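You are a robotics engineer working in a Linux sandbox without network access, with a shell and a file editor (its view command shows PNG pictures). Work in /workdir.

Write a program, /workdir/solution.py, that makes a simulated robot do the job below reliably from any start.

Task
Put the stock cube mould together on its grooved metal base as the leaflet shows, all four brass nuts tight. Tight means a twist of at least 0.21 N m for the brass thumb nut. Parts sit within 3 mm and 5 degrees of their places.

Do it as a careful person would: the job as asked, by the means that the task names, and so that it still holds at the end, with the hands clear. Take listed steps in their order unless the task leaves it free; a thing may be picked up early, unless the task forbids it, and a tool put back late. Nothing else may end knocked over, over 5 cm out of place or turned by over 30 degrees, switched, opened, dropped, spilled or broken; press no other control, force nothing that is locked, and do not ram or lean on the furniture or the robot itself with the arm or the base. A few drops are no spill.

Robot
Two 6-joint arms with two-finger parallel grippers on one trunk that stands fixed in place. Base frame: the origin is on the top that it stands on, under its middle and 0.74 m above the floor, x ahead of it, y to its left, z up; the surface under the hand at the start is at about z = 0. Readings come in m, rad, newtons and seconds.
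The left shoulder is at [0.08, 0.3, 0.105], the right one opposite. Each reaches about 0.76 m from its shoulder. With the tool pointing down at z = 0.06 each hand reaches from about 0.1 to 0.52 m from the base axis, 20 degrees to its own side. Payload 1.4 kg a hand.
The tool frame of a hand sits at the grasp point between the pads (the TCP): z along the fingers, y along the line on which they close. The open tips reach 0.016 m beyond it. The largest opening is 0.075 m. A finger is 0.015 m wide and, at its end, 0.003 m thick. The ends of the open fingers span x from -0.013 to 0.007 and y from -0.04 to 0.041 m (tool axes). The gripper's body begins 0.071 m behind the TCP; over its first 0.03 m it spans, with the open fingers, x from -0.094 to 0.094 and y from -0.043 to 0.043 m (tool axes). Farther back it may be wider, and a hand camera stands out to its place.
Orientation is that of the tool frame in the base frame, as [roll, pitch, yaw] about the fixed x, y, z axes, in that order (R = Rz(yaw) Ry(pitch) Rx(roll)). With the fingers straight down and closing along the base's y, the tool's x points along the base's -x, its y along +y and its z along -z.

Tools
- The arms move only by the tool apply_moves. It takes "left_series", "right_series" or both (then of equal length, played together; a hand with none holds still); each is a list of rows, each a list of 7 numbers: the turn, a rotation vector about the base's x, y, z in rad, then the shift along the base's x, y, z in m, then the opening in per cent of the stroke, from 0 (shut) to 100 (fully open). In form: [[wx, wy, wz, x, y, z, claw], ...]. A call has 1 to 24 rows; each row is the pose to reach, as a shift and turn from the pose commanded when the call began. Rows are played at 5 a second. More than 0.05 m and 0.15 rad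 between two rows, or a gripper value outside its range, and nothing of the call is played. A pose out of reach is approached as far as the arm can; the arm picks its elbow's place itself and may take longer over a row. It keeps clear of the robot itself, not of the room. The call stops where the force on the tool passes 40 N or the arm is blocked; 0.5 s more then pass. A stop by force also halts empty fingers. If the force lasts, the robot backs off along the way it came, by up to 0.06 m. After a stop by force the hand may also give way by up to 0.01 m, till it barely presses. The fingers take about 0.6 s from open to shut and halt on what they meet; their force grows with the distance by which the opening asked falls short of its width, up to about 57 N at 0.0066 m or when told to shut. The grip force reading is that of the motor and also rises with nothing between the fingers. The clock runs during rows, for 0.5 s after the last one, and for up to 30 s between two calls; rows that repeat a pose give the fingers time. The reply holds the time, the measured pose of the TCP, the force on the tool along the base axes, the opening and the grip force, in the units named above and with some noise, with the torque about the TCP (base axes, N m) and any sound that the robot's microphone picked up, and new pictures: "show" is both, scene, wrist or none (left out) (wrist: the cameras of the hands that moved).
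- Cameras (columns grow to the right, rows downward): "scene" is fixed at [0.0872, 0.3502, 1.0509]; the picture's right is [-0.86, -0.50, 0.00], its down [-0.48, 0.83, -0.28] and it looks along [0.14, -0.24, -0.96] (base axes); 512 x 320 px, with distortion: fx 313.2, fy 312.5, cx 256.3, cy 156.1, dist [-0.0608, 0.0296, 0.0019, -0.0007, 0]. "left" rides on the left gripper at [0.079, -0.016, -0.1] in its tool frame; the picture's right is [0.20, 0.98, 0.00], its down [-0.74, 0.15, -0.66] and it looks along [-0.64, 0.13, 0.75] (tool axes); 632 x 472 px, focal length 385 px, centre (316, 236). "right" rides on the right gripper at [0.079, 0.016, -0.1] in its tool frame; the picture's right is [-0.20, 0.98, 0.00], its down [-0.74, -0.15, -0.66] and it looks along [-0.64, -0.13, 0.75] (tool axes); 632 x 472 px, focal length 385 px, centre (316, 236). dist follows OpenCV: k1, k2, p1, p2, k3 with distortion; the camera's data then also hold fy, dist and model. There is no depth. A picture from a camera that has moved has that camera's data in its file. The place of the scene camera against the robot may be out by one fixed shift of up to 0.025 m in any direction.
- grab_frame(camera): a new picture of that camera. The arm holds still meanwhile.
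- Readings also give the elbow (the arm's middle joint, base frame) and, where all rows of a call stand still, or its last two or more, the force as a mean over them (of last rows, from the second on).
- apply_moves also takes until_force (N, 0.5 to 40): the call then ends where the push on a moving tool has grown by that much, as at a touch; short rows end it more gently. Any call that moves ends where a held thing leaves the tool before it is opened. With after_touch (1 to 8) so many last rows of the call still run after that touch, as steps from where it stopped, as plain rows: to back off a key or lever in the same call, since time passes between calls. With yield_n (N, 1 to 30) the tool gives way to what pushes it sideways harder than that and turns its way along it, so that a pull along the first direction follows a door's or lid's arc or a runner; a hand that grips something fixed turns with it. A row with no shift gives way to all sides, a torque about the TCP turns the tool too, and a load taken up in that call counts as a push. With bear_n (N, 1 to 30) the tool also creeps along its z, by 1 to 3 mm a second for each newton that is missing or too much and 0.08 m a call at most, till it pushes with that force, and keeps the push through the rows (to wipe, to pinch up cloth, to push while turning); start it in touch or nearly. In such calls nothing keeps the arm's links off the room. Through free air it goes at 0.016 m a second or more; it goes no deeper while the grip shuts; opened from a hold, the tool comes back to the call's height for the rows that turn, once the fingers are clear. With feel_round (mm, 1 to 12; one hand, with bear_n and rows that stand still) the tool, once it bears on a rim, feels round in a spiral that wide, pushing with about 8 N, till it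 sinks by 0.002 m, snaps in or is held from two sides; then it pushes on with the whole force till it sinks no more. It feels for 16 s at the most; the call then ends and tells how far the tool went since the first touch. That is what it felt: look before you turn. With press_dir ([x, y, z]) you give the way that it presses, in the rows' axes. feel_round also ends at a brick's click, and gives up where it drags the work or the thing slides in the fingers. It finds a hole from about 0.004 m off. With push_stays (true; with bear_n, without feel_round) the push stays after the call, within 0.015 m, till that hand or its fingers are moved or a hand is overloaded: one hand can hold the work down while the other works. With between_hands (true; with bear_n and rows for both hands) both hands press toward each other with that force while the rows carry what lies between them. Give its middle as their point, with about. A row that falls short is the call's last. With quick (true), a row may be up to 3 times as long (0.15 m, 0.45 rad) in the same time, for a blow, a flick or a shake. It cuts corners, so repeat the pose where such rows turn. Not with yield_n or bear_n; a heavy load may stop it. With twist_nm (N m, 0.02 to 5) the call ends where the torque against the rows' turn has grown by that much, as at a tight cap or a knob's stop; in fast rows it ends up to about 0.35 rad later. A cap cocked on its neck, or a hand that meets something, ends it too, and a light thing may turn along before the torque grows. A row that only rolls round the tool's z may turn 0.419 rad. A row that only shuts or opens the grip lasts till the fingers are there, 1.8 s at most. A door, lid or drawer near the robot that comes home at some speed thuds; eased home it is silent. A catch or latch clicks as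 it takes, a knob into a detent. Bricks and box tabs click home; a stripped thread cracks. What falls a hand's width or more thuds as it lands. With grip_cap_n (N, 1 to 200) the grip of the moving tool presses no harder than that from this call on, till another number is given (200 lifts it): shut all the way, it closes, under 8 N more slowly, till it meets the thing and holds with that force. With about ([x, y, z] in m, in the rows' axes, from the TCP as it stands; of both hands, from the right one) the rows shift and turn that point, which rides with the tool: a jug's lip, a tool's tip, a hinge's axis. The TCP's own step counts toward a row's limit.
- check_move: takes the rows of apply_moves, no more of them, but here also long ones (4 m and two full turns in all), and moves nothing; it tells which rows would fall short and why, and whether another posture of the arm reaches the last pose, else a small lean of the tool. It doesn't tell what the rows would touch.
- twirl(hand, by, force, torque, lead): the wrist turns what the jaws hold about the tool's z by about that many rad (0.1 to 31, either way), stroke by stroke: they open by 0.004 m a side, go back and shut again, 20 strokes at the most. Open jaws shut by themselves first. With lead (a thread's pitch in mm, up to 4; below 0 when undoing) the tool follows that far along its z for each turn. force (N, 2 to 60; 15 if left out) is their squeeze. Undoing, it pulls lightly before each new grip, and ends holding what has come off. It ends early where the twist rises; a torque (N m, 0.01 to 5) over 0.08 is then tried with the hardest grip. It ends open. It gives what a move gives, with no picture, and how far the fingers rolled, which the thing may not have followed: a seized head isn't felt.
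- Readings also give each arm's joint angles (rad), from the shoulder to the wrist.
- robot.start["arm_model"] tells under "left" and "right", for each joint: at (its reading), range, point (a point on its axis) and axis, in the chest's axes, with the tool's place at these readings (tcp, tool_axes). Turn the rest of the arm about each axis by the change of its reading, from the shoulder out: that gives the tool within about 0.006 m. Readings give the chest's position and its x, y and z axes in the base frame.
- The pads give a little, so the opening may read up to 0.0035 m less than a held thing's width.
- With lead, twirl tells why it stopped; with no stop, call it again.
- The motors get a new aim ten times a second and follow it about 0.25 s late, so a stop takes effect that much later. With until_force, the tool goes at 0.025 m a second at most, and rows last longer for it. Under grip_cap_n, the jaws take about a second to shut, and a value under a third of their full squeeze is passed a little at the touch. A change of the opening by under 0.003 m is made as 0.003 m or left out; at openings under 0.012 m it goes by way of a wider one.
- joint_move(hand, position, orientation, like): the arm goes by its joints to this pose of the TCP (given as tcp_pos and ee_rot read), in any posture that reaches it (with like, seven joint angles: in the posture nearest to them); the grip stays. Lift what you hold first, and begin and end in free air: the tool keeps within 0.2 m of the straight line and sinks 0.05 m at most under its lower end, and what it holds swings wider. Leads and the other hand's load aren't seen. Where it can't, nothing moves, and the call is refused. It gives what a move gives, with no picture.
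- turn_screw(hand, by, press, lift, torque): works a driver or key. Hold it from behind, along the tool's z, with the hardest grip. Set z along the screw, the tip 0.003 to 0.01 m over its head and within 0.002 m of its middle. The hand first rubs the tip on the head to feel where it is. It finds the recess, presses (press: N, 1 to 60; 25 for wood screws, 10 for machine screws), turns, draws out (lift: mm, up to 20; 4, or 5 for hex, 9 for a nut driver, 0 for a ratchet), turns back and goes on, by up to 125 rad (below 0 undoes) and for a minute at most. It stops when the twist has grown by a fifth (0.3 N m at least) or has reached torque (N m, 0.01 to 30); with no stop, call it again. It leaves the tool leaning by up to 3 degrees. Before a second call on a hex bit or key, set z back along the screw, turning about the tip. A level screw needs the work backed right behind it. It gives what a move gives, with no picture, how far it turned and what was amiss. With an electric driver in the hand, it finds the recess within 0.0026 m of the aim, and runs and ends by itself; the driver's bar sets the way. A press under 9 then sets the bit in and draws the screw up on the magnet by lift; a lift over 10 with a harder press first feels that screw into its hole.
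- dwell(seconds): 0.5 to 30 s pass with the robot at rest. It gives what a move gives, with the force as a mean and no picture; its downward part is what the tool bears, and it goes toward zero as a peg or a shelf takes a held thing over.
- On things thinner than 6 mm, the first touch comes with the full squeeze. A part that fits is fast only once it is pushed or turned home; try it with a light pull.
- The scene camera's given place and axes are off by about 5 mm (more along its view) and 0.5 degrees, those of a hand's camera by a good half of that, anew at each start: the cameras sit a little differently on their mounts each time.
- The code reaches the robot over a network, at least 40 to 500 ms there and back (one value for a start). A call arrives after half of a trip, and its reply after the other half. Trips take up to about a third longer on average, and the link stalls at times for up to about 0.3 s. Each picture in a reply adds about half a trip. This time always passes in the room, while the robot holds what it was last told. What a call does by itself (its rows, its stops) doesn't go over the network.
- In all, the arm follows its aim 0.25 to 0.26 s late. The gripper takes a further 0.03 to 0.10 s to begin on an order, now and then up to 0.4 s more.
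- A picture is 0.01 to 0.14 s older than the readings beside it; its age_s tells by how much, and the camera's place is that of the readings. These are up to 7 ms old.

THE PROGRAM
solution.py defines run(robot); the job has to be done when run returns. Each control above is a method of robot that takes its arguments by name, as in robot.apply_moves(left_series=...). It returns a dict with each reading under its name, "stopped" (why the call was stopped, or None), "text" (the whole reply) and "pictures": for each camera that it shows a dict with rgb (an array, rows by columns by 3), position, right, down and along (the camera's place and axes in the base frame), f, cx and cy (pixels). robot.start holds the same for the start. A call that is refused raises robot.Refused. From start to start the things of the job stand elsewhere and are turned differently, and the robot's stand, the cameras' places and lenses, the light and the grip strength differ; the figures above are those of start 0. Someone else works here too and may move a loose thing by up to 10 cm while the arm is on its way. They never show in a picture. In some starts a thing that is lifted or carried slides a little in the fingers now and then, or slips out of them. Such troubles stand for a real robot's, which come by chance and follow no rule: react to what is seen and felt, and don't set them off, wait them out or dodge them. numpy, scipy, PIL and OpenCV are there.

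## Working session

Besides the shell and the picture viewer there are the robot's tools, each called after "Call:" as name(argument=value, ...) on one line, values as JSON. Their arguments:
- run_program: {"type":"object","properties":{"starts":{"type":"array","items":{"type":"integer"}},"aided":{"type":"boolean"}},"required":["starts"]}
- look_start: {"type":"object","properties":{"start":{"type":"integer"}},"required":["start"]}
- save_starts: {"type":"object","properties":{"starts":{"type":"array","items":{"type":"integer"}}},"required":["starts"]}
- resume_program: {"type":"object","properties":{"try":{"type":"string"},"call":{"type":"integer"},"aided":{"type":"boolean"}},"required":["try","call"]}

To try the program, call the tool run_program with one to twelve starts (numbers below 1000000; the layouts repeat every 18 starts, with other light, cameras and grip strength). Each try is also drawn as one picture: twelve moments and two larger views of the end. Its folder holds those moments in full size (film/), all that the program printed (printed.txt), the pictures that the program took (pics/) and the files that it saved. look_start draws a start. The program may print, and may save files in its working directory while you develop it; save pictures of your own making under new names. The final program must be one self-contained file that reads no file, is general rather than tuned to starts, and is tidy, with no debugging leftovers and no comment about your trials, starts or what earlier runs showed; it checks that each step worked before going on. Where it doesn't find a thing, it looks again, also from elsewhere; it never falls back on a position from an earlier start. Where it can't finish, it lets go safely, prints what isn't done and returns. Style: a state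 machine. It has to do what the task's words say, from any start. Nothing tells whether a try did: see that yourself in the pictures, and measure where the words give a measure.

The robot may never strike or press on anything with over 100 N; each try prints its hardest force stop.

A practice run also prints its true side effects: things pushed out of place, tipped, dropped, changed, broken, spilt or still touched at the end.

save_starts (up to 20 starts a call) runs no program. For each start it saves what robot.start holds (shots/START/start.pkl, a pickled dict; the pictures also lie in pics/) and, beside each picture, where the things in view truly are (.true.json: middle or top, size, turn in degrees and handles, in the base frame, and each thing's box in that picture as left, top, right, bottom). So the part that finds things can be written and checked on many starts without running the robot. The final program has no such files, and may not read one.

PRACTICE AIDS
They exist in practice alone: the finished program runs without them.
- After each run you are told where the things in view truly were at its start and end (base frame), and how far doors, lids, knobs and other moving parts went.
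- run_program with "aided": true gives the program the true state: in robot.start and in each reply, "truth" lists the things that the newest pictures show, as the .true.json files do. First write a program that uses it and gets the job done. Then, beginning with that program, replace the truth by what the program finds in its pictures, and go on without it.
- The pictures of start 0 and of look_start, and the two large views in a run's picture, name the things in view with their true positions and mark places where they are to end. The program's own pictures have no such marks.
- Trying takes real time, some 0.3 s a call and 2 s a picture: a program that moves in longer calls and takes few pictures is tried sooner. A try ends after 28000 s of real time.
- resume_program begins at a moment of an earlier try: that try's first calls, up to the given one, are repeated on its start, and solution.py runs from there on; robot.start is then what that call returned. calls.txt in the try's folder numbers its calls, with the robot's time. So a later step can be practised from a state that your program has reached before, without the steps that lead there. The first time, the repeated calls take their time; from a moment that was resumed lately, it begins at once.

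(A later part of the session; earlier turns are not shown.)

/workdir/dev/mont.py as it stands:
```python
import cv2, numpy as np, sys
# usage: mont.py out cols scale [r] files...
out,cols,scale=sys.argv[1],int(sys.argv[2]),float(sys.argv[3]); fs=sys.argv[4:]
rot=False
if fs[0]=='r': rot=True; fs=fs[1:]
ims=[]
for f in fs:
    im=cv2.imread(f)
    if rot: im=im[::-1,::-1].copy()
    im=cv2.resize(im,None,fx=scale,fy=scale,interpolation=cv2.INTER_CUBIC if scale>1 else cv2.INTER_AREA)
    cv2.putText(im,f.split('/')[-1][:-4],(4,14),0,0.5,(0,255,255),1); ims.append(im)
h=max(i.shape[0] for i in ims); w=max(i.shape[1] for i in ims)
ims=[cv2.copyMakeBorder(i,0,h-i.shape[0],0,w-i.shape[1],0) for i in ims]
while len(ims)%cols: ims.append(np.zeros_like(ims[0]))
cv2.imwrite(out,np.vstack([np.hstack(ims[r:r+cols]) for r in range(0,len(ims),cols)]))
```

Call:
run_program(starts=[468,469,471,472,473,474,475,477,478,481,484,485])

```text
start 468: the program ran to its end; ended at 1351 s after 377 calls; force stops 0; side effects: none; picture: runs/040_start468/film.png
truly, at the start (base frame, m): mould base middle [0.371, 0.114, 0.039], turned -95.0 degrees; long slat middle [0.19, 0.41, 0.025], turned -126.0 degrees; long slat middle [0.214, 0.392, 0.025], turned -126.0 degrees; long slat middle [0.238, 0.375, 0.025], turned -126.0 degrees; long slat middle [0.263, 0.357, 0.025], turned -126.0 degrees; cross slat middle [0.451, 0.484, 0.021], turned 2.0 degrees; cross slat middle [0.452, 0.452, 0.021], turned 2.0 degrees; cross slat middle [0.454, 0.421, 0.021], turned 2.0 degrees; cross slat middle [0.455, 0.389, 0.021], turned 2.0 degrees; cross slat middle [0.456, 0.357, 0.021], turned 2.0 degrees; cross slat middle [0.457, 0.325, 0.021], turned 2.0 degrees; mould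 lid middle [0.409, -0.16, 0.018], turned -89.0 degrees; clamp bar middle [0.272, -0.346, 0.006], turned -10.0 degrees; clamp bar middle [0.157, -0.202, 0.006], turned -84.0 degrees; brass thumb nut middle [0.508, 0.071, 0.008], turned -82.0 degrees; brass thumb nut middle [0.169, 0.068, 0.008], turned -43.0 degrees
truly, at the end (base frame, m): mould base middle [0.371, 0.114, 0.039], turned -95.0 degrees; long slat middle [0.339, 0.115, 0.029], turned 85.0 degrees; long slat middle [0.358, 0.116, 0.03], turned 85.0 degrees; long slat middle [0.386, 0.113, 0.03], turned 85.0 degrees; long slat middle [0.415, 0.11, 0.03], turned 85.0 degrees; cross slat middle [0.451, 0.484, 0.021], turned 2.0 degrees; cross slat middle [0.452, 0.452, 0.021], turned 2.0 degrees; cross slat middle [0.454, 0.421, 0.021], turned 2.0 degrees; cross slat middle [0.455, 0.389, 0.021], turned 2.0 degrees; cross slat middle [0.456, 0.357, 0.021], turned 2.0 degrees; cross slat middle [0.457, 0.325, 0.021], turned 2.0 degrees; mould lid middle [0.409, -0.16, 0.018], turned -89.0 degrees; clamp bar middle [0.272, -0.346, 0.006], turned -10.0 degrees; brass thumb nut middle [0.508, 0.071, 0.008], turned -82.0 degrees; brass thumb nut middle [0.281, -0.148, 0.008], turned -86.0 degrees; brass thumb nut middle [0.169, 0.068, 0.008], turned -43.0 degrees
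carry: left arm: stopped in row 2 (left hand): the held thing left the tool; the commanded pose is now the measured one
search: a long slat is still missing
search: a long slat is still missing
consider: no way was found to bring a long slat to its place
consider: no way was found to bring a long slat to its place
consider: no way was found to bring a long slat to its place
search: a long slat is still missing
consider: no way was found to bring a long slat to its place
consider: no way was found to bring a long slat to its place
consider: no way was found to bring a long slat to its place
consider: no way was found to bring a long slat to its place
consider: no way was found to bring a long slat to its place
consider: no way was found to bring a long slat to its place
Not done: 1 x long slat not in place, 6 x cross slat not in place, 1 x lid not in place, 2 x bar not in place, 4 x nut not in place, 4 x nut not tight

start 469: the program ran to its end; ended at 1619 s after 959 calls; force stops 0; side effects: none; picture: runs/040_start469/film.png
truly, at the start (base frame, m): mould base middle [0.273, 0.11, 0.039], turned -80.0 degrees; long slat middle [0.253, 0.41, 0.025], turned -97.0 degrees; long slat middle [0.283, 0.406, 0.025], turned -97.0 degrees; long slat middle [0.313, 0.402, 0.025], turned -97.0 degrees; long slat middle [0.343, 0.398, 0.025], turned -97.0 degrees; cross slat middle [0.495, 0.466, 0.021], turned -10.0 degrees; cross slat middle [0.49, 0.434, 0.021], turned -10.0 degrees; cross slat middle [0.484, 0.403, 0.021], turned -10.0 degrees; cross slat middle [0.478, 0.372, 0.021], turned -10.0 degrees; cross slat middle [0.472, 0.341, 0.021], turned -10.0 degrees; cross slat middle [0.466, 0.309, 0.021], turned -10.0 degrees; mould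 lid middle [0.448, -0.138, 0.018], turned -88.0 degrees; clamp bar middle [0.303, -0.173, 0.006], turned -68.0 degrees; clamp bar middle [0.2, -0.197, 0.006], turned 87.0 degrees; brass thumb nut middle [0.428, 0.1, 0.008], turned 48.0 degrees; brass thumb nut middle [0.494, 0.019, 0.008], turned -141.0 degrees
truly, at the end (base frame, m): mould base middle [0.273, 0.11, 0.039], turned -80.0 degrees; mould lid middle [0.272, 0.111, 0.059], turned -80.0 degrees; clamp bar middle [0.284, 0.05, 0.06], turned -170.0 degrees; clamp bar middle [0.261, 0.169, 0.06], turned -170.0 degrees; brass thumb nut middle [0.205, 0.037, 0.074], turned -130.0 degrees; brass thumb nut middle [0.341, 0.183, 0.075], turned 128.0 degrees; brass thumb nut middle [0.183, 0.155, 0.074], turned 80.0 degrees; brass thumb nut middle [0.362, 0.065, 0.075], turned -79.0 degrees; handle post middle [0.193, -0.59, 0.056], turned -90.0 degrees; thumb knob middle [0.133, -0.59, 0.023], turned -90.0 degrees; peg board middle [0.163, -0.59, 0.015], turned -90.0 degrees; sesame oil cruet middle [0.123, -0.672, 0.044], turned -90.0 degrees; pepper shaker middle [0.196, -0.672, 0.038], turned -90.0 degrees; salt shaker middle [0.123, -0.745, 0.038], turned -90.0 degrees; slat holder middle [0.296, 0.404, 0.008], turned -98.0 degrees; rice vinegar cruet middle [0.196, -0.745, 0.044], turned -90.0 degrees
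The mould is together and its four nuts are tight.

start 471: the program ran to its end; ended at 1966 s after 1183 calls; force stops 0; side effects: none; picture: runs/040_start471/film.png
truly, at the start (base frame, m): mould base middle [0.374, 0.001, 0.039], turned 97.0 degrees; long slat middle [0.216, 0.298, 0.025], turned -105.0 degrees; long slat middle [0.245, 0.291, 0.025], turned -105.0 degrees; long slat middle [0.274, 0.283, 0.025], turned -105.0 degrees; long slat middle [0.303, 0.275, 0.025], turned -105.0 degrees; cross slat middle [0.429, 0.376, 0.021], turned 24.0 degrees; cross slat middle [0.442, 0.346, 0.021], turned 24.0 degrees; cross slat middle [0.455, 0.317, 0.021], turned 24.0 degrees; cross slat middle [0.468, 0.288, 0.021], turned 24.0 degrees; cross slat middle [0.48, 0.259, 0.021], turned 24.0 degrees; cross slat middle [0.493, 0.23, 0.021], turned 24.0 degrees; mould lid middle [0.44, -0.253, 0.018], turned -88.0 degrees; clamp bar middle [0.177, 0.07, 0.006], turned -130.0 degrees; clamp bar middle [0.305, -0.466, 0.006], turned 58.0 degrees; brass thumb nut middle [0.028, -0.128, 0.008], turned 74.0 degrees; brass thumb nut middle [0.215, -0.159, 0.008], turned -175.0 degrees
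truly, at the end (base frame, m): mould base middle [0.374, 0.001, 0.039], turned 97.0 degrees; mould lid middle [0.374, 0.001, 0.059], turned -83.0 degrees; clamp bar middle [0.367, 0.06, 0.06], turned 7.0 degrees; clamp bar middle [0.38, -0.059, 0.06], turned -173.0 degrees; brass thumb nut middle [0.446, 0.071, 0.074], turned -61.0 degrees; brass thumb nut middle [0.287, 0.051, 0.074], turned -28.0 degrees; brass thumb nut middle [0.46, -0.049, 0.074], turned 87.0 degrees; brass thumb nut middle [0.302, -0.068, 0.074], turned -82.0 degrees; handle post middle [0.193, -0.69, 0.056], turned -90.0 degrees; thumb knob middle [0.133, -0.69, 0.023], turned -90.0 degrees; peg board middle [0.163, -0.69, 0.015], turned -90.0 degrees; sesame oil cruet middle [0.123, -0.772, 0.044], turned -90.0 degrees; pepper shaker middle [0.196, -0.772, 0.038], turned -90.0 degrees; slat holder middle [0.257, 0.287, 0.008], turned -105.0 degrees; salt shaker middle [0.123, -0.845, 0.038], turned -90.0 degrees; rice vinegar cruet middle [0.196, -0.845, 0.044], turned -90.0 degrees
The mould is together and its four nuts are tight.

start 472: the program ran to its end; ended at 1960 s after 1177 calls; force stops 0; side effects: none; picture: runs/040_start472/film.png
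truly, at the start (base frame, m): mould base middle [0.381, -0.075, 0.039], turned -96.0 degrees; long slat middle [0.21, 0.207, 0.025], turned -103.0 degrees; long slat middle [0.239, 0.2, 0.025], turned -103.0 degrees; long slat middle [0.268, 0.194, 0.025], turned -103.0 degrees; long slat middle [0.297, 0.187, 0.025], turned -103.0 degrees; cross slat middle [0.434, 0.276, 0.021], turned 4.0 degrees; cross slat middle [0.436, 0.244, 0.021], turned 4.0 degrees; cross slat middle [0.438, 0.213, 0.021], turned 4.0 degrees; cross slat middle [0.44, 0.181, 0.021], turned 4.0 degrees; cross slat middle [0.442, 0.149, 0.021], turned 4.0 degrees; cross slat middle [0.444, 0.117, 0.021], turned 4.0 degrees; mould lid middle [0.436, -0.331, 0.018], turned -75.0 degrees; clamp bar middle [0.237, -0.338, 0.006], turned -87.0 degrees; clamp bar middle [0.3, -0.368, 0.006], turned -85.0 degrees; brass thumb nut middle [0.168, -0.183, 0.008], turned 141.0 degrees; brass thumb nut middle [0.097, -0.433, 0.008], turned 80.0 degrees
truly, at the end (base frame, m): mould base middle [0.382, -0.074, 0.039], turned -96.0 degrees; mould lid middle [0.382, -0.075, 0.059], turned 85.0 degrees; clamp bar middle [0.388, -0.014, 0.06], turned -6.0 degrees; clamp bar middle [0.375, -0.134, 0.06], turned -5.0 degrees; brass thumb nut middle [0.455, -0.142, 0.074], turned 10.0 degrees; brass thumb nut middle [0.467, -0.023, 0.074], turned 39.0 degrees; brass thumb nut middle [0.308, -0.007, 0.074], turned -116.0 degrees; brass thumb nut middle [0.296, -0.126, 0.074], turned 62.0 degrees; handle post middle [0.193, -0.79, 0.056], turned -90.0 degrees; thumb knob middle [0.133, -0.79, 0.023], turned -90.0 degrees; peg board middle [0.163, -0.79, 0.015], turned -90.0 degrees; sesame oil cruet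 middle [0.123, -0.872, 0.044], turned -90.0 degrees; pepper shaker middle [0.196, -0.872, 0.038], turned -90.0 degrees; slat holder middle [0.254, 0.197, 0.008], turned -104.0 degrees
The mould is together and its four nuts are tight.

start 473: the program ran to its end; ended at 1825 s after 1078 calls; force stops 0; side effects: none; picture: runs/040_start473/film.png
truly, at the start (base frame, m): mould base middle [0.326, 0.222, 0.039], turned -88.0 degrees; long slat middle [0.202, 0.47, 0.025], turned -66.0 degrees; long slat middle [0.229, 0.482, 0.025], turned -66.0 degrees; long slat middle [0.257, 0.494, 0.025], turned -66.0 degrees; long slat middle [0.284, 0.506, 0.025], turned -66.0 degrees; cross slat middle [0.445, 0.574, 0.021], turned 15.0 degrees; cross slat middle [0.453, 0.543, 0.021], turned 15.0 degrees; cross slat middle [0.461, 0.512, 0.021], turned 15.0 degrees; cross slat middle [0.47, 0.482, 0.021], turned 15.0 degrees; cross slat middle [0.478, 0.451, 0.021], turned 15.0 degrees; cross slat middle [0.487, 0.42, 0.021], turned 15.0 degrees; mould lid middle [0.456, -0.008, 0.018], turned -90.0 degrees; clamp bar middle [0.351, -0.047, 0.006], turned -89.0 degrees; clamp bar middle [0.208, -0.026, 0.006], turned 166.0 degrees; brass thumb nut middle [0.226, 0.044, 0.008], turned -119.0 degrees; brass thumb nut middle [0.107, 0.153, 0.008], turned -117.0 degrees
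truly, at the end (base frame, m): mould base middle [0.326, 0.222, 0.039], turned -88.0 degrees; cross slat middle [0.324, 0.266, 0.034], turned 2.0 degrees; cross slat middle [0.326, 0.237, 0.034], turned 2.0 degrees; mould lid middle [0.327, 0.221, 0.059], turned -88.0 degrees; clamp bar middle [0.323, 0.281, 0.06], turned 2.0 degrees; clamp bar middle [0.328, 0.161, 0.06], turned -178.0 degrees; brass thumb nut middle [0.249, 0.158, 0.074], turned -87.0 degrees; brass thumb nut middle [0.404, 0.285, 0.074], turned -52.0 degrees; brass thumb nut middle [0.408, 0.165, 0.074], turned 175.0 degrees; brass thumb nut middle [0.244, 0.278, 0.074], turned 97.0 degrees; handle post middle [0.193, -0.49, 0.056], turned -90.0 degrees; sesame oil cruet middle [0.123, -0.572, 0.044], turned -90.0 degrees; pepper shaker middle [0.196, -0.572, 0.038], turned -90.0 degrees; peg board middle [0.163, -0.49, 0.015], turned -90.0 degrees; salt shaker middle [0.123, -0.645, 0.038], turned -90.0 degrees; rice vinegar cruet middle [0.196, -0.645, 0.044], turned -90.0 degrees
fit: the nut doesn't go home
The mould is together and its four nuts are tight.

start 474: the program ran to its end; ended at 1791 s after 1102 calls; force stops 0; side effects: none; picture: runs/040_start474/film.png
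truly, at the start (base frame, m): mould base middle [0.388, -0.183, 0.039], turned -89.0 degrees; long slat middle [0.138, -0.01, 0.025], turned -106.0 degrees; long slat middle [0.167, -0.018, 0.025], turned -106.0 degrees; long slat middle [0.196, -0.027, 0.025], turned -106.0 degrees; long slat middle [0.225, -0.035, 0.025], turned -106.0 degrees; cross slat middle [0.447, 0.17, 0.021], turned 5.0 degrees; cross slat middle [0.449, 0.139, 0.021], turned 5.0 degrees; cross slat middle [0.452, 0.107, 0.021], turned 5.0 degrees; cross slat middle [0.455, 0.075, 0.021], turned 5.0 degrees; cross slat middle [0.458, 0.044, 0.021], turned 5.0 degrees; cross slat middle [0.461, 0.012, 0.021], turned 5.0 degrees; mould lid middle [0.453, -0.435, 0.018], turned -90.0 degrees; clamp bar middle [0.338, -0.435, 0.006], turned -94.0 degrees; clamp bar middle [0.288, -0.452, 0.006], turned -92.0 degrees; brass thumb nut middle [0.232, -0.182, 0.008], turned -122.0 degrees; brass thumb nut middle [0.226, -0.435, 0.008], turned -44.0 degrees
truly, at the end (base frame, m): mould base middle [0.387, -0.184, 0.039], turned -89.0 degrees; long slat middle [0.342, -0.185, 0.03], turned -89.0 degrees; long slat middle [0.372, -0.184, 0.03], turned -89.0 degrees; long slat middle [0.432, -0.183, 0.03], turned 91.0 degrees; long slat middle [0.402, -0.184, 0.03], turned -89.0 degrees; cross slat middle [0.387, -0.139, 0.034], turned 1.0 degrees; cross slat middle [0.386, -0.109, 0.034], turned 1.0 degrees; cross slat middle [0.388, -0.229, 0.034], turned 1.0 degrees; mould lid middle [0.389, -0.184, 0.058], turned 91.0 degrees; clamp bar middle [0.388, -0.244, 0.06], turned 1.0 degrees; clamp bar middle [0.386, -0.124, 0.06], turned 1.0 degrees; brass thumb nut middle [0.307, -0.125,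 0.074], turned -168.0 degrees; brass thumb nut middle [0.308, -0.244, 0.074], turned -167.0 degrees; brass thumb nut middle [0.467, -0.123, 0.074], turned -118.0 degrees; brass thumb nut middle [0.468, -0.243, 0.074], turned -37.0 degrees; handle post middle [0.193, -0.89, 0.056], turned -90.0 degrees
carry: the nut isn't where it was
pick: the nut has been moved
inspect: the nut isn't where it was
The mould is together and its four nuts are tight.

start 475: the program ran to its end; ended at 2295 s after 1108 calls; force stops 0; side effects: none; picture: runs/040_start475/film.png
truly, at the start (base frame, m): mould base middle [0.39, -0.193, 0.039], turned -97.0 degrees; long slat middle [0.16, 0.068, 0.025], turned -97.0 degrees; long slat middle [0.19, 0.065, 0.025], turned -97.0 degrees; long slat middle [0.22, 0.061, 0.025], turned -97.0 degrees; long slat middle [0.25, 0.058, 0.025], turned -97.0 degrees; cross slat middle [0.465, 0.166, 0.021], turned 17.0 degrees; cross slat middle [0.474, 0.136, 0.021], turned 17.0 degrees; cross slat middle [0.483, 0.105, 0.021], turned 17.0 degrees; cross slat middle [0.493, 0.075, 0.021], turned 17.0 degrees; cross slat middle [0.502, 0.045, 0.021], turned 17.0 degrees; cross slat middle [0.511, 0.014, 0.021], turned 17.0 degrees; mould lid middle [0.402, -0.46, 0.018], turned -81.0 degrees; clamp bar middle [0.154, -0.241, 0.006], turned -86.0 degrees; clamp bar middle [0.285, -0.441, 0.006], turned -90.0 degrees; brass thumb nut middle [0.224, -0.207, 0.008], turned 120.0 degrees; brass thumb nut middle [0.24, -0.359, 0.008], turned -3.0 degrees
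truly, at the end (base frame, m): mould base middle [0.39, -0.193, 0.039], turned -97.0 degrees; long slat middle [0.346, -0.189, 0.03], turned -96.0 degrees; cross slat middle [0.395, -0.149, 0.034], turned 174.0 degrees; cross slat middle [0.392, -0.179, 0.034], turned -6.0 degrees; cross slat middle [0.389, -0.208, 0.034], turned -6.0 degrees; mould lid middle [0.39, -0.193, 0.059], turned 84.0 degrees; clamp bar middle [0.397, -0.133, 0.06], turned -7.0 degrees; clamp bar middle [0.384, -0.253, 0.06], turned -6.0 degrees; brass thumb nut middle [0.463, -0.262, 0.074], turned 90.0 degrees; brass thumb nut middle [0.477, -0.143, 0.074], turned -147.0 degrees; brass thumb nut middle [0.304, -0.244, 0.074], turned -151.0 degrees; brass thumb nut middle [0.318, -0.125, 0.074], turned 121.0 degrees; handle post middle [0.193, -0.89, 0.056], turned -90.0 degrees; thumb knob middle [0.133, -0.89, 0.023], turned -90.0 degrees; peg board middle [0.163, -0.89, 0.015], turned -90.0 degrees
pick: the cross slat isn't where it was
pick: the cross slat has been moved
pick: the cross slat isn't where it was
The mould is together and its four nuts are tight.

start 477: the program ran to its end; ended at 1680 s after 992 calls; force stops 0; side effects: none; picture: runs/040_start477/film.png
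truly, at the start (base frame, m): mould base middle [0.253, 0.079, 0.039], turned 178.0 degrees; long slat middle [0.299, 0.403, 0.025], turned -107.0 degrees; long slat middle [0.328, 0.395, 0.025], turned -107.0 degrees; long slat middle [0.357, 0.386, 0.025], turned -107.0 degrees; long slat middle [0.385, 0.377, 0.025], turned -107.0 degrees; cross slat middle [0.518, 0.441, 0.021], turned 10.0 degrees; cross slat middle [0.523, 0.41, 0.021], turned 10.0 degrees; cross slat middle [0.528, 0.378, 0.021], turned 10.0 degrees; cross slat middle [0.534, 0.347, 0.021], turned 10.0 degrees; cross slat middle [0.539, 0.315, 0.021], turned 10.0 degrees; cross slat middle [0.544, 0.284, 0.021], turned 10.0 degrees; mould lid middle [0.451, -0.141, 0.018], turned -89.0 degrees; clamp bar middle [0.34, -0.134, 0.006], turned -87.0 degrees; brass thumb nut middle [0.42, 0.009, 0.008], turned -2.0 degrees; brass thumb nut middle [0.234, -0.088, 0.008], turned 134.0 degrees; brass thumb nut middle [0.286, -0.162, 0.008], turned 32.0 degrees
truly, at the end (base frame, m): mould base middle [0.253, 0.079, 0.039], turned 178.0 degrees; mould lid middle [0.254, 0.078, 0.059], turned 178.0 degrees; clamp bar middle [0.194, 0.081, 0.06], turned -92.0 degrees; clamp bar middle [0.314, 0.077, 0.06], turned 88.0 degrees; brass thumb nut middle [0.315, 0.157, 0.074], turned 141.0 degrees; brass thumb nut middle [0.311, -0.003, 0.074], turned 20.0 degrees; brass thumb nut middle [0.191, 0.0, 0.074], turned -25.0 degrees; brass thumb nut middle [0.195, 0.16, 0.074], turned 40.0 degrees; handle post middle [0.193, -0.59, 0.056], turned -90.0 degrees; thumb knob middle [0.133, -0.59, 0.023], turned -90.0 degrees; peg board middle [0.163, -0.59, 0.015], turned -90.0 degrees; sesame oil cruet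 middle [0.123, -0.672, 0.044], turned -90.0 degrees; pepper shaker middle [0.196, -0.672, 0.038], turned -90.0 degrees; salt shaker middle [0.123, -0.745, 0.038], turned -90.0 degrees; rice vinegar cruet middle [0.196, -0.745, 0.044], turned -90.0 degrees; slat holder middle [0.34, 0.391, 0.008], turned -107.0 degrees
The mould is together and its four nuts are tight.

start 478: the program ran to its end; ended at 2297 s after 1288 calls; force stops 0; side effects: none; picture: runs/040_start478/film.png
truly, at the start (base frame, m): mould base middle [0.381, -0.094, 0.039], turned -103.0 degrees; long slat middle [0.22, 0.188, 0.025], turned -92.0 degrees; long slat middle [0.25, 0.187, 0.025], turned -92.0 degrees; long slat middle [0.28, 0.186, 0.025], turned -92.0 degrees; long slat middle [0.31, 0.186, 0.025], turned -92.0 degrees; cross slat middle [0.534, 0.257, 0.021], turned -26.0 degrees; cross slat middle [0.52, 0.229, 0.021], turned -26.0 degrees; cross slat middle [0.506, 0.2, 0.021], turned -26.0 degrees; cross slat middle [0.492, 0.171, 0.021], turned -26.0 degrees; cross slat middle [0.478, 0.143, 0.021], turned -26.0 degrees; cross slat middle [0.464, 0.114, 0.021], turned -26.0 degrees; mould lid middle [0.46, -0.367, 0.018], turned -88.0 degrees; clamp bar middle [0.352, -0.336, 0.006], turned -91.0 degrees; clamp bar middle [0.125, -0.471, 0.006], turned -116.0 degrees; brass thumb nut middle [0.337, -0.509, 0.008], turned -134.0 degrees; brass thumb nut middle [0.23, -0.129, 0.008], turned 83.0 degrees
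truly, at the end (base frame, m): mould base middle [0.38, -0.094, 0.039], turned -103.0 degrees; mould lid middle [0.381, -0.093, 0.058], turned 77.0 degrees; clamp bar middle [0.366, -0.153, 0.06], turned -13.0 degrees; clamp bar middle [0.394, -0.035, 0.06], turned -13.0 degrees; brass thumb nut middle [0.316, -0.018, 0.074], turned -39.0 degrees; brass thumb nut middle [0.472, -0.054, 0.074], turned -67.0 degrees; brass thumb nut middle [0.289, -0.135, 0.074], turned 68.0 degrees; brass thumb nut middle [0.445, -0.171, 0.074], turned 133.0 degrees; handle post middle [0.193, -0.79, 0.056], turned -90.0 degrees; thumb knob middle [0.133, -0.79, 0.023], turned -90.0 degrees; peg board middle [0.163, -0.79, 0.015], turned -90.0 degrees; sesame oil cruet middle [0.123, -0.872, 0.044], turned -90.0 degrees; pepper shaker middle [0.196, -0.872, 0.038], turned -90.0 degrees; slat holder middle [0.262, 0.184, 0.008], turned -91.0 degrees
carry: right arm: stopped in row 4 (right hand): the held thing left the tool; the commanded pose is now the measured one
inspect: the nut isn't where it was
screw: right arm: stopped in row 3 (right hand): the held thing left the tool; the commanded pose is now the measured one
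The mould is together and its four nuts are tight.

start 481: the program ran to its end; ended at 1826 s after 1061 calls; force stops 0; side effects: none; picture: runs/040_start481/film.png
truly, at the start (base frame, m): mould base middle [0.226, 0.073, 0.039], turned -4.0 degrees; long slat middle [0.183, 0.331, 0.025], turned -74.0 degrees; long slat middle [0.212, 0.339, 0.025], turned -74.0 degrees; long slat middle [0.24, 0.347, 0.025], turned -74.0 degrees; long slat middle [0.269, 0.355, 0.025], turned -74.0 degrees; cross slat middle [0.404, 0.383, 0.021], turned 3.0 degrees; cross slat middle [0.406, 0.351, 0.021], turned 3.0 degrees; cross slat middle [0.407, 0.319, 0.021], turned 3.0 degrees; cross slat middle [0.409, 0.287, 0.021], turned 3.0 degrees; cross slat middle [0.41, 0.256, 0.021], turned 3.0 degrees; cross slat middle [0.412, 0.224, 0.021], turned 3.0 degrees; mould lid middle [0.401, -0.191, 0.018], turned -91.0 degrees; clamp bar middle [0.289, -0.193, 0.006], turned -92.0 degrees; clamp bar middle [0.204, -0.14, 0.006], turned -86.0 degrees; brass thumb nut middle [0.021, -0.178, 0.008], turned 179.0 degrees; brass thumb nut middle [0.454, -0.033, 0.008], turned 136.0 degrees
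truly, at the end (base frame, m): mould base middle [0.226, 0.073, 0.039], turned -4.0 degrees; mould lid middle [0.225, 0.072, 0.059], turned -3.0 degrees; clamp bar middle [0.166, 0.077, 0.06], turned -93.0 degrees; clamp bar middle [0.286, 0.069, 0.06], turned -93.0 degrees; brass thumb nut middle [0.29, 0.149, 0.075], turned 0.0 degrees; brass thumb nut middle [0.281, -0.01, 0.074], turned 3.0 degrees; brass thumb nut middle [0.171, 0.157, 0.075], turned 4.0 degrees; brass thumb nut middle [0.161, -0.003, 0.074], turned -151.0 degrees; handle post middle [0.143, -0.64, 0.056], turned -90.0 degrees; thumb knob middle [0.083, -0.64, 0.023], turned -90.0 degrees; peg board middle [0.113, -0.64, 0.015], turned -90.0 degrees; sesame oil cruet middle [0.073, -0.722, 0.044], turned -90.0 degrees; pepper shaker middle [0.146, -0.722, 0.038], turned -90.0 degrees; slat holder middle [0.225, 0.343, 0.008], turned -75.0 degrees; salt shaker middle [0.073, -0.795, 0.038], turned -90.0 degrees; rice vinegar cruet middle [0.146, -0.795, 0.044], turned -90.0 degrees
pick: left arm: row 16 (row 16: the arm would meet the other arm; short by 0.015 m and 0.052 rad)
The mould is together and its four nuts are tight.

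start 484: the program ran to its end; ended at 2521 s after 1404 calls; force stops 0; side effects: none; picture: runs/040_start484/film.png
truly, at the start (base frame, m): mould base middle [0.397, -0.079, 0.039], turned -92.0 degrees; long slat middle [0.137, 0.146, 0.025], turned -106.0 degrees; long slat middle [0.166, 0.138, 0.025], turned -106.0 degrees; long slat middle [0.195, 0.13, 0.025], turned -106.0 degrees; long slat middle [0.224, 0.122, 0.025], turned -106.0 degrees; cross slat middle [0.489, 0.263, 0.021], turned -17.0 degrees; cross slat middle [0.48, 0.232, 0.021], turned -17.0 degrees; cross slat middle [0.47, 0.202, 0.021], turned -17.0 degrees; cross slat middle [0.46, 0.172, 0.021], turned -17.0 degrees; cross slat middle [0.451, 0.141, 0.021], turned -17.0 degrees; mould lid middle [0.451, -0.315, 0.018], turned -90.0 degrees; clamp bar middle [0.322, -0.331, 0.006], turned -66.0 degrees; clamp bar middle [0.276, -0.516, 0.006], turned -7.0 degrees; brass thumb nut middle [0.236, -0.301, 0.008], turned -68.0 degrees; brass thumb nut middle [0.217, -0.24, 0.008], turned 164.0 degrees; slat holder middle [0.465, 0.187, 0.008], turned -17.0 degrees
truly, at the end (base frame, m): mould base middle [0.396, -0.079, 0.039], turned -92.0 degrees; mould lid middle [0.397, -0.079, 0.058], turned 88.0 degrees; clamp bar middle [0.395, -0.139, 0.06], turned -2.0 degrees; clamp bar middle [0.398, -0.018, 0.06], turned -2.0 degrees; brass thumb nut middle [0.319, -0.016, 0.074], turned 84.0 degrees; brass thumb nut middle [0.474, -0.142, 0.074], turned 116.0 degrees; brass thumb nut middle [0.479, -0.022, 0.074], turned -92.0 degrees; handle post middle [0.193, -0.79, 0.056], turned -90.0 degrees; thumb knob middle [0.133, -0.79, 0.023], turned -90.0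 degrees; peg board middle [0.163, -0.79, 0.015], turned -90.0 degrees; sesame oil cruet middle [0.123, -0.872, 0.044], turned -90.0 degrees; pepper shaker middle [0.196, -0.872, 0.038], turned -90.0 degrees; slat holder middle [0.177, 0.135, 0.008], turned -105.0 degrees
inspect: the lid isn't where it was
screw: right arm: stopped in row 4 (right hand): the held thing left the tool; the commanded pose is now the measured one
The mould is together and its four nuts are tight.

start 485: the program ran to its end; ended at 1847 s after 1184 calls; force stops 0; side effects: none; picture: runs/040_start485/film.png
truly, at the start (base frame, m): mould base middle [0.399, -0.004, 0.039], turned -91.0 degrees; long slat middle [0.191, 0.238, 0.025], turned -87.0 degrees; long slat middle [0.221, 0.239, 0.025], turned -87.0 degrees; long slat middle [0.251, 0.241, 0.025], turned -87.0 degrees; long slat middle [0.281, 0.242, 0.025], turned -87.0 degrees; cross slat middle [0.462, 0.353, 0.021], turned -3.0 degrees; cross slat middle [0.46, 0.322, 0.021], turned -3.0 degrees; cross slat middle [0.459, 0.29, 0.021], turned -3.0 degrees; cross slat middle [0.457, 0.258, 0.021], turned -3.0 degrees; cross slat middle [0.455, 0.226, 0.021], turned -3.0 degrees; cross slat middle [0.454, 0.194, 0.021], turned -3.0 degrees; mould lid middle [0.44, -0.262, 0.018], turned -86.0 degrees; clamp bar middle [0.201, -0.369, 0.006], turned -125.0 degrees; clamp bar middle [0.272, 0.023, 0.006], turned -89.0 degrees; brass thumb nut middle [0.177, 0.05, 0.008], turned 85.0 degrees; brass thumb nut middle [0.164, -0.075, 0.008], turned 24.0 degrees
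truly, at the end (base frame, m): mould base middle [0.399, -0.004, 0.039], turned -91.0 degrees; mould lid middle [0.399, -0.004, 0.059], turned -91.0 degrees; clamp bar middle [0.398, -0.063, 0.06], turned 179.0 degrees; clamp bar middle [0.4, 0.057, 0.06], turned -1.0 degrees; brass thumb nut middle [0.32, 0.058, 0.074], turned 69.0 degrees; brass thumb nut middle [0.478, -0.065, 0.074], turned -156.0 degrees; brass thumb nut middle [0.48, 0.055, 0.074], turned -146.0 degrees; brass thumb nut middle [0.318, -0.062, 0.074], turned 70.0 degrees; handle post middle [0.193, -0.69, 0.056], turned -90.0 degrees; thumb knob middle [0.133, -0.69, 0.023], turned -90.0 degrees; peg board middle [0.163, -0.69, 0.015], turned -90.0 degrees; sesame oil cruet middle [0.123, -0.772, 0.044], turned -90.0 degrees; pepper shaker middle [0.196, -0.772, 0.038], turned -90.0 degrees; slat holder middle [0.235, 0.24, 0.008], turned -87.0 degrees; salt shaker middle [0.123, -0.845, 0.038], turned -90.0 degrees; rice vinegar cruet middle [0.196, -0.845, 0.044], turned -90.0 degrees
The mould is together and its four nuts are tight.
```

```bash
cd /workdir; ls runs/040_start468 runs/040_start468/film | tr '\n' ' '; ls runs/040_start468/pics | wc -l; grep -n "left the tool" runs/040_start{468,478,484}/calls.txt | cut -c1-260; head -3 runs/040_start468/calls.txt | cut -c1-300
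```

```text
runs/040_start468: calls.txt film film.png pics printed.txt solution.py  runs/040_start468/film: 00_0s.png 01_47s.png 02_118s.png 03_194s.png 04_305s.png 05_478s.png 06_663s.png 07_883s.png 08_1075s.png 09_1213s.png 10_1293s.png 11_1351s.png 270
1 2.0 s check_move
2 5.7 s apply_moves
3 6.9 s apply_moves
```

View /workdir/runs/040_start468/film.png

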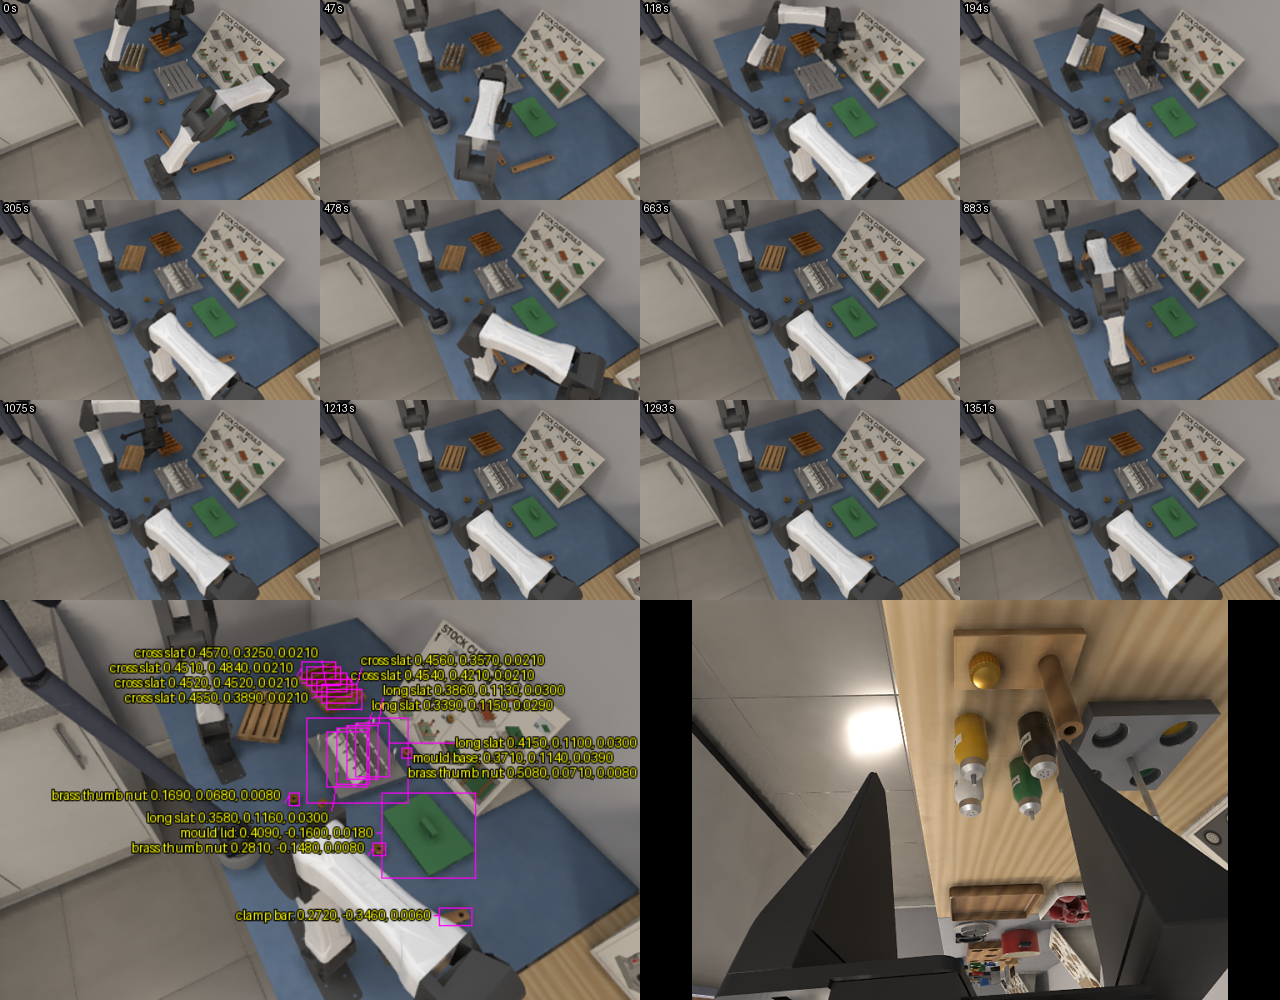

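```bash
cd /workdir; ls runs/040_start468/pics | grep png | tr '\n' ' ' | cut -c1-2400
```

```text
000_left.png 000_right.png 000_scene.png 004_left.png 007_left.png 011_left.png 015_left.png 019_left.png 022_left.png 026_left.png 032_right.png 036_right.png 040_right.png 044_right.png 047_right.png 051_right.png 055_right.png 061_left.png 063_left.png 066_left.png 069_left.png 074_left.png 076_left.png 079_left.png 081_left.png 084_left.png 088_left.png 093_left.png 095_left.png 097_left.png 100_left.png 103_left.png 107_left.png 109_left.png 112_left.png 115_left.png 117_left.png 120_left.png 122_left.png 125_left.png 129_left.png 133_left.png 135_left.png 137_left.png 141_left.png 144_left.png 147_left.png 149_left.png 151_left.png 156_left.png 159_left.png 162_left.png 164_left.png 167_left.png 178_scene.png 181_left.png 187_right.png 193_left.png 196_left.png 201_right.png 207_left.png 210_left.png 212_left.png 214_left.png 217_left.png 222_right.png 228_left.png 234_right.png 240_left.png 242_left.png 244_left.png 249_right.png 253_left.png 256_left.png 260_right.png 265_left.png 269_scene.png 272_right.png 274_right.png 278_left.png 283_right.png 287_left.png 289_left.png 292_left.png 294_left.png 296_left.png 301_right.png 303_right.png 305_right.png 307_right.png 312_left.png 315_left.png 321_right.png 325_left.png 329_right.png 332_right.png 334_right.png 338_left.png 340_scene.png 343_right.png 345_right.png 347_right.png 349_right.png 355_left.png 357_left.png 361_right.png 367_left.png 369_left.png 374_right.png 378_left.png 380_left.png 383_left.png 385_left.png 387_left.png 389_left.png 392_scene.png 394_left.png 396_scene.png 398_left.png 400_scene.png 402_left.png 404_left.png 406_left.png 408_scene.png 410_left.png 412_scene.png 414_left.png 416_scene.png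 418_left.png 420_scene.png 422_left.png 424_scene.png 426_left.png 428_scene.png 430_left.png 
```

```bash
cd /workdir; cat src/60_plan.py
```

```text
# ----------------------------------------------------------------------------------------------
# Choosing the hand, the grip and the way
# ----------------------------------------------------------------------------------------------

TILTS = np.r_[0:0.65:0.1, -0.2, -0.4, -0.6]
YAWS = np.arange(12) * np.pi / 6
ON_ITS_SIDE = -EX * np.pi / 2
BEARABLE, FEASIBLE = 4.0, 8.0
STAND_OFF = 0.1


class Grip:
    """A way to hold a part. Tips is the pose of the finger tips on it, with z toward where the hand comes from."""

    def __init__(self, tips, tilt, width, opening, cost):
        self.tips, self.tilt, self.width, self.opening, self.cost = tips, tilt, width, opening, cost
        self.tool = tips @ tool_down((0, 0, 0), 0, tilt) @ flat(z=-FINGER_TIP)


def grips(tips, places, width, opening, cost=0.0, tilt_cost=0.5, advance=0.0, floor=np.inf):
    """Grips at places along a part, in all tilts. The tips advance with the tilt where the fingers must fit into a gap.

    The floor is how far the table lies under the tips; they rise where a corner of theirs would dip into it.
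    """
    return [Grip(tips @ flat(place + advance * tilt, 0, max(0.0, FINGER["tip_out"][0] * abs(tilt) - floor)), tilt, width, opening,
                 cost + max(tilt_cost * tilt, -2 * tilt) + 12 * abs(place)) for place in places for tilt in TILTS]


def side_grips(kind, place, depth):
    """Grips across the height of a part that lies on its side. They take it by an end, to leave room for the other hand."""
    _, width, height = SHAPES[kind].size
    face = pose(turn(-ON_ITS_SIDE), (0, depth - width / 2, height / 2))
    return [grip for yaw in (0, np.pi)
            for grip in grips(face @ flat(yaw=yaw), (place,), height, height + 0.013, -12 * place, 1.5, floor=width - depth)]


# A bar is best held short of its middle, where the camera sees the hole at its near end.
GRIPS = {"long slat": grips(flat(z=0.020), (0, -0.03, 0.03, -0.06, 0.06), 0.005, 0.018),
         "cross slat": grips(flat(z=0.019), (-0.003, -0.033, 0.027), 0.005, 0.016, tilt_cost=1.2, advance=0.0115),
         "lid": grips(flat(z=0.016), (0,), 0.0155, 0.034) + grips(flat(z=0.016, yaw=np.pi / 2), (0,), 0.047, 0.064, 1.0),
         "bar": grips(flat(-0.03, 0, 0.004), (0, -0.02, 0.03, 0.055, 0.08), 0.024, 0.040),
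         "nut": grips(flat(z=0.005), (0,), 0.027, 0.042)}
SIDE_GRIPS = {"long slat": side_grips("long slat", 0.06, 0.0045), "cross slat": side_grips("cross slat", 0.052, 0.0045),
              "lid": [], "bar": side_grips("bar", 0.06, 0.016), "nut": []}
# The height over its seat at which each part is lined up.
GATES = {"long slat": 0.016, "cross slat": 0.034, "lid": 0.012, "bar": 0.030, "nut": 0.010}

# A pose on the base or in a rack, or on the table if the parent is None. Seats are the places of the leaflet.
Target = collections.namedtuple("Target", "parent local seat")
# The grip fits the part once the part's frame is turned by spin. A meeting is the pose at which the other hand offers it.
Plan = collections.namedtuple("Plan", "cost hand part meeting grip spin target")
MEETINGS = [flat(x, y, 0.17, yaw) @ pose(turn(EX * roll), 0)
            for x, y, yaw, roll in itertools.product((0.2, 0.28), (-0.05, 0.05), YAWS, (-1.0, -0.6))]


def where(target):
    return target.local if target.parent is None else target.parent.pose() @ target.local


def cheapest(plans):
    return min(plans, key=lambda plan: plan.cost, default=None)


def upright(T):
    return flat(*T[:3, 3], yaw_of(T))


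def attitude(part):
    """The pose in which a part is gripped; a slight lean is put down to the eye."""
    return upright(part.pose()) if part.seat is not None or tilt_of(part.pose()) < 0.06 else part.pose()


class Reach:
    """A hand on a part whose frame is turned by spin to suit it. The site is a target, a meeting, or None for where it is."""

    def __init__(self, hand, part, site, spin, tool, cost):
        self.hand, self.part, self.site, self.spin, self.tool, self.cost = hand, part, site, spin, tool, cost

    def allowed(self):
        with contextlib.suppress(OutOfReach):
            return self.tool is None or self.hand.leeway(self.hand.solve(self.tool)[0]) > AMPLE or self.hand.can_work_at(self.tool)


class Planner:
    def __init__(self, belief, hands, room):
        self.belief, self.hands, self.room = belief, hands, room
        self.mishaps = []

    def strain(self, hand, T, rise, opening, part, margin=0.04):
        """The cost of working at a tool pose and a little above it: it grows near joint limits and obstacles."""
        if np.linalg.norm(T[:2, 3] - hand.chain.foot[:2]) > 0.66:
            return np.inf
        q, room = hand.solve(T)
        if room > margin:
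            room = min(room, hand.solve(raised(T, rise))[1])
        if room <= margin:
            return np.inf
        outside = hand.points(opening)
        points = apply(T, outside)
        if points[:, 2].min() < -0.004:
            return np.inf
        gap, leeway = min(self.room.clearance(points, [part]), points[outside[:, 2] < -0.02, 2].min()), hand.leeway(q)
        if rise and leeway < 0.06:
            leeway = min(leeway, hand.leeway(hand.solve(raised(T, 0.05))[0]))
        return 0.03 / room + max(np.exp(-gap / 0.004), 1 - gap / 0.0008) + 2.5 * np.exp(-leeway / 0.014)

    def aversion(self, hand, T):
        """The cost of going back to about where something went wrong."""
        twists = [twist_of(inverse(T) @ other) for culprit, other in self.mishaps if culprit is hand]
        return sum(1.5 * np.exp(-np.linalg.norm(twist[:3]) / 0.12 - np.linalg.norm(twist[3:]) / 0.6) for twist in twists)

    def reaches(self, part, sites, rise, ways):
        """For each way (a hand and a grip), the feasible reaches at some sites, which come with the part's pose there."""
        found = collections.defaultdict(list)
        for (hand, grip), (site, T) in itertools.product(ways, sites):
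            round_from_above = part.kind == "nut" and np.sin(tilt_of(T)) < 0.3
            for spin in hand.heading_to(T) - yaw_of(T) + np.arange(-1.8, 1.9, 0.45) if round_from_above else (0.0, np.pi):
                tool = T @ flat(yaw=spin) @ grip.tool
                cost = self.strain(hand, tool, rise, grip.opening, part)
                if cost < FEASIBLE:
                    found[hand, grip].append(Reach(hand, part, site, spin, tool, cost + self.aversion(hand, tool)))
        return found

    def picks(self, part, choice=None):
        if (hand := part.parent) not in self.hands:
            return self.reaches(part, [(None, attitude(part))], 0.02, itertools.product(self.hands, choice or GRIPS[part.kind]))
        if hand.grip in SIDE_GRIPS[part.kind] and not choice:
            return self.takeovers(part, hand, hand.grip)
        return {(hand, hand.grip): [Reach(hand, part, None, 0.0, None, 0.0)]}

    def takeovers(self, part, giver, hold):
        """The reaches with which the other hand can take a part from the giver, each hand staying on its own side."""
        ways = [(hand, grip) for hand in self.hands for grip in GRIPS[part.kind] if hand is not giver and grip.tips[0, 3] > 0.02]
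        found = collections.defaultdict(list)
        for meeting in MEETINGS:
            offer = meeting @ hold.tool
            if offer[1, 2] * giver.outward < -0.3 and (cost := self.strain(giver, offer, 0.02, hold.opening, part, 0.1)) < 1:
                for way, reaches in self.reaches(part, [(meeting, meeting)], 0.04, ways).items():
                    for reach in reaches:
                        gap = np.linalg.norm(apply(reach.tool - offer, (-0.02, 0, -0.052))) - 0.145
                        if gap > 0 and reach.hand.solve(shifted(reach.tool, STAND_OFF * meeting[:3, 2]))[1] > 0.04:
                            reach.cost += cost + np.exp(-gap / 0.015)
                            found[way].append(reach)
        return found

    def places(self, part, targets, ways=None):
        rise = GATES[part.kind] if targets[0].seat else 0.015
        ways = itertools.product(self.hands, GRIPS[part.kind]) if ways is None else ways
        return self.reaches(part, [(target, where(target)) for target in targets], rise, ways)

    @staticmethod
    def join(picks, places, limit=np.inf):
        """The cheapest plan with the same hand and grip at both ends, if there is one under a limit."""
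        pairs = [(way[1].cost + pick.cost + place.cost, way, pick, place)
                 for way in picks for pick in picks[way] for place in places.get(way, ())]
        for cost, (hand, grip), pick, place in sorted(pairs, key=lambda pair: pair[0]):
            if cost < limit and pick.allowed and place.allowed:
                target = place.site._replace(local=place.site.local @ flat(yaw=place.spin))
                return Plan(cost, hand, pick.part, pick.site, grip, pick.spin, target)
        return None

    def slots(self, part):
        """The empty slots that a part fits into."""
        racks = self.belief.known("long rack", part.kind.replace("slat", "rack")) if part.kind.endswith("slat") else []
        return [Target(rack, flat(0, y, RACK_FLOOR), False) for rack in racks for y in rack.shape.slots
                if all(other is rack or abs(y - other.local[1, 3]) > 0.01 for other in self.belief.family(rack))]

    def spots(self, part, yaws, lean=(0, 0, 0)):
        """Targets on the bare table for a part that leans by a turn, those between the arms first."""
        rest = pose(turn(lean), 0)
        rest = raised(rest, -apply(rest, [(0, 0, 0), *part.shape.edges[:, :3]])[:, 2].min())
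        points = itertools.product(np.arange(0.14, 0.45, 0.03), np.arange(-0.36, 0.37, 0.03))
        for (x, y), yaw in itertools.product(sorted(points, key=lambda point: np.hypot(point[0] - 0.24, point[1])), yaws):
            if self.room.vacant(part, T := flat(x, y, 0, yaw) @ rest):
                yield Target(None, T, False)

    def stopovers(self, part):
        """Places where a part can be set down upright to be gripped anew."""
        return self.slots(part) if part.kind.endswith("slat") else self.spots(part, YAWS[:1 if part.kind == "nut" else 6])

    def put_down(self, part, picks):
        """The cheapest plan to one of the first few places within reach. A nut is righted as far as the wrist can rock."""
        if not picks:
            return None
        _, grip = next(iter(picks))
        if grip in SIDE_GRIPS[part.kind]:
            targets = self.spots(part, YAWS, ON_ITS_SIDE)
        elif grip in GRIPS[part.kind]:
            targets = self.stopovers(part)
        else:
            leans = np.maximum(tilt_of(grip.tips) - np.array([1.25, 1.0, 0.6]), 0)
            targets = (target for lean in leans for target in itertools.islice(self.spots(part, YAWS, EY * lean), 300))
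        plans = (self.join(picks, self.places(part, [target], picks)) for target in itertools.islice(targets, 1000))
        return cheapest(itertools.islice(filter(None, plans), 12))

    def plan(self, parts, seats):
        """The cheapest way to bring one of the parts to one of the seats, or to a stopover on the way."""
        picks, places = {part: self.picks(part) for part in parts}, self.places(parts[0], seats)
        parts = sorted(parts, key=lambda part: min((pick.cost for some in picks[part].values() for pick in some), default=np.inf))
        best, first = None, parts[0]
        for part in parts[1:]:
            best = self.join(picks[part], places, best.cost if best else np.inf) or best
        best = self.route(first, picks[first], places, best) if picks[first] else None
        if best or first.parent in self.hands:
            return best
        return self.tumble(first) if first.kind == "nut" else self.salvage(first, places)

    def route(self, part, picks, places, best=None):
        """Improves on the best plan so far, if need be by way of a stopover."""
        best = self.join(picks, places, best.cost if best else np.inf) or best
        if best is None or best.cost > BEARABLE:
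            for count, stop in enumerate(itertools.islice(self.stopovers(part), 60)):
                there, limit = self.places(part, [stop]), best.cost - 1 if best else np.inf
                first = self.join(picks, there, limit)
                if first and (second := self.join(there, places, limit - first.cost)):
                    best = first._replace(cost=first.cost + second.cost + 1)
                if best and count >= 10:
                    break
        return best

    def salvage(self, part, places):
        """A plan to pick up a part that lies on its side: for the other hand to take over, or else to lay it between the arms."""
        picks, plans, tried = self.picks(part, SIDE_GRIPS[part.kind]), [], collections.Counter()
        options = [(grip.cost + reach.cost, hand, grip, reach) for (hand, grip), reaches in picks.items() for reach in reaches]
        for cost, hand, grip, reach in sorted(options, key=lambda option: option[0]):
            tried[hand] += 1
            if tried[hand] <= (4 if plans else 8) and reach.allowed:
                if rest := self.route(part, self.takeovers(part, hand, grip), places):
                    plans.append(Plan(cost + rest.cost, hand, part, None, grip, reach.spin, rest.target))
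        return cheapest(plans) or self.put_down(part, picks)

    def tumble(self, nut):
        """A plan to set a fallen nut down turned toward upright. Its y has to be level."""
        tips = flat(z=0.011) @ pose(turn(-EY * tilt_of(nut.pose())), 0) @ flat(z=-0.004)
        floor = -apply(inverse(tips), nut.shape.edges[:, :3])[:, 2].min()
        choice = [grip for yaw in (0, np.pi) for grip in grips(tips @ flat(yaw=yaw), (0,), 0.027, 0.042, floor=floor)]
        return self.put_down(nut, self.picks(nut, choice))

    def aside(self, part):
        """A plan to set a held part down anywhere safe."""
        return self.put_down(part, self.picks(part, [part.parent.grip]))

    def strokes(self, nut):
        """The hand, its grip and the run of yaws (clockwise) that turn a nut on its stud farthest at a time.

        The elbow stays well bent if it can: a stretched arm is stiff along its length, and would shove the mould.
        """
        options = []
        for hand, grip, (bend, dislike) in itertools.product(self.hands, GRIPS["nut"], ((0.7, 0.0), (0.0, 1.5))):
            run, heading = [], hand.heading_to(nut.pose())
            cost = dislike + 2.5 * abs(grip.tilt) + self.aversion(hand, flat(*nut.pose()[:3, 3], heading) @ grip.tool)
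            for yaw in heading + np.arange(2.4, -2.41, -0.1):
                T = flat(*nut.pose()[:3, 3], yaw) @ grip.tool
                fine = hand.chain.elbow(hand.solve(T)[0]) > bend and self.strain(hand, T, 0.003, grip.opening, nut, 0.07) < 0.9
                run = run + [yaw] if fine else []
                if len(run) > 6:
                    options.append((min(0.1 * len(run), 3.3) - cost - 0.01 * abs(len(run) - 33), hand, grip, np.array(run)))
        if not options:
            raise Setback("no hand can turn this nut")
        return max(options, key=lambda option: option[0])[1:]
```

```bash
cd /workdir; R=runs/040_start468/pics; python3 dev/mont.py dev/a.png 3 0.8 $R/164_left.png $R/167_left.png $R/181_left.png $R/187_right.png $R/394_left.png $R/430_left.png
```

```text
(no output)
```

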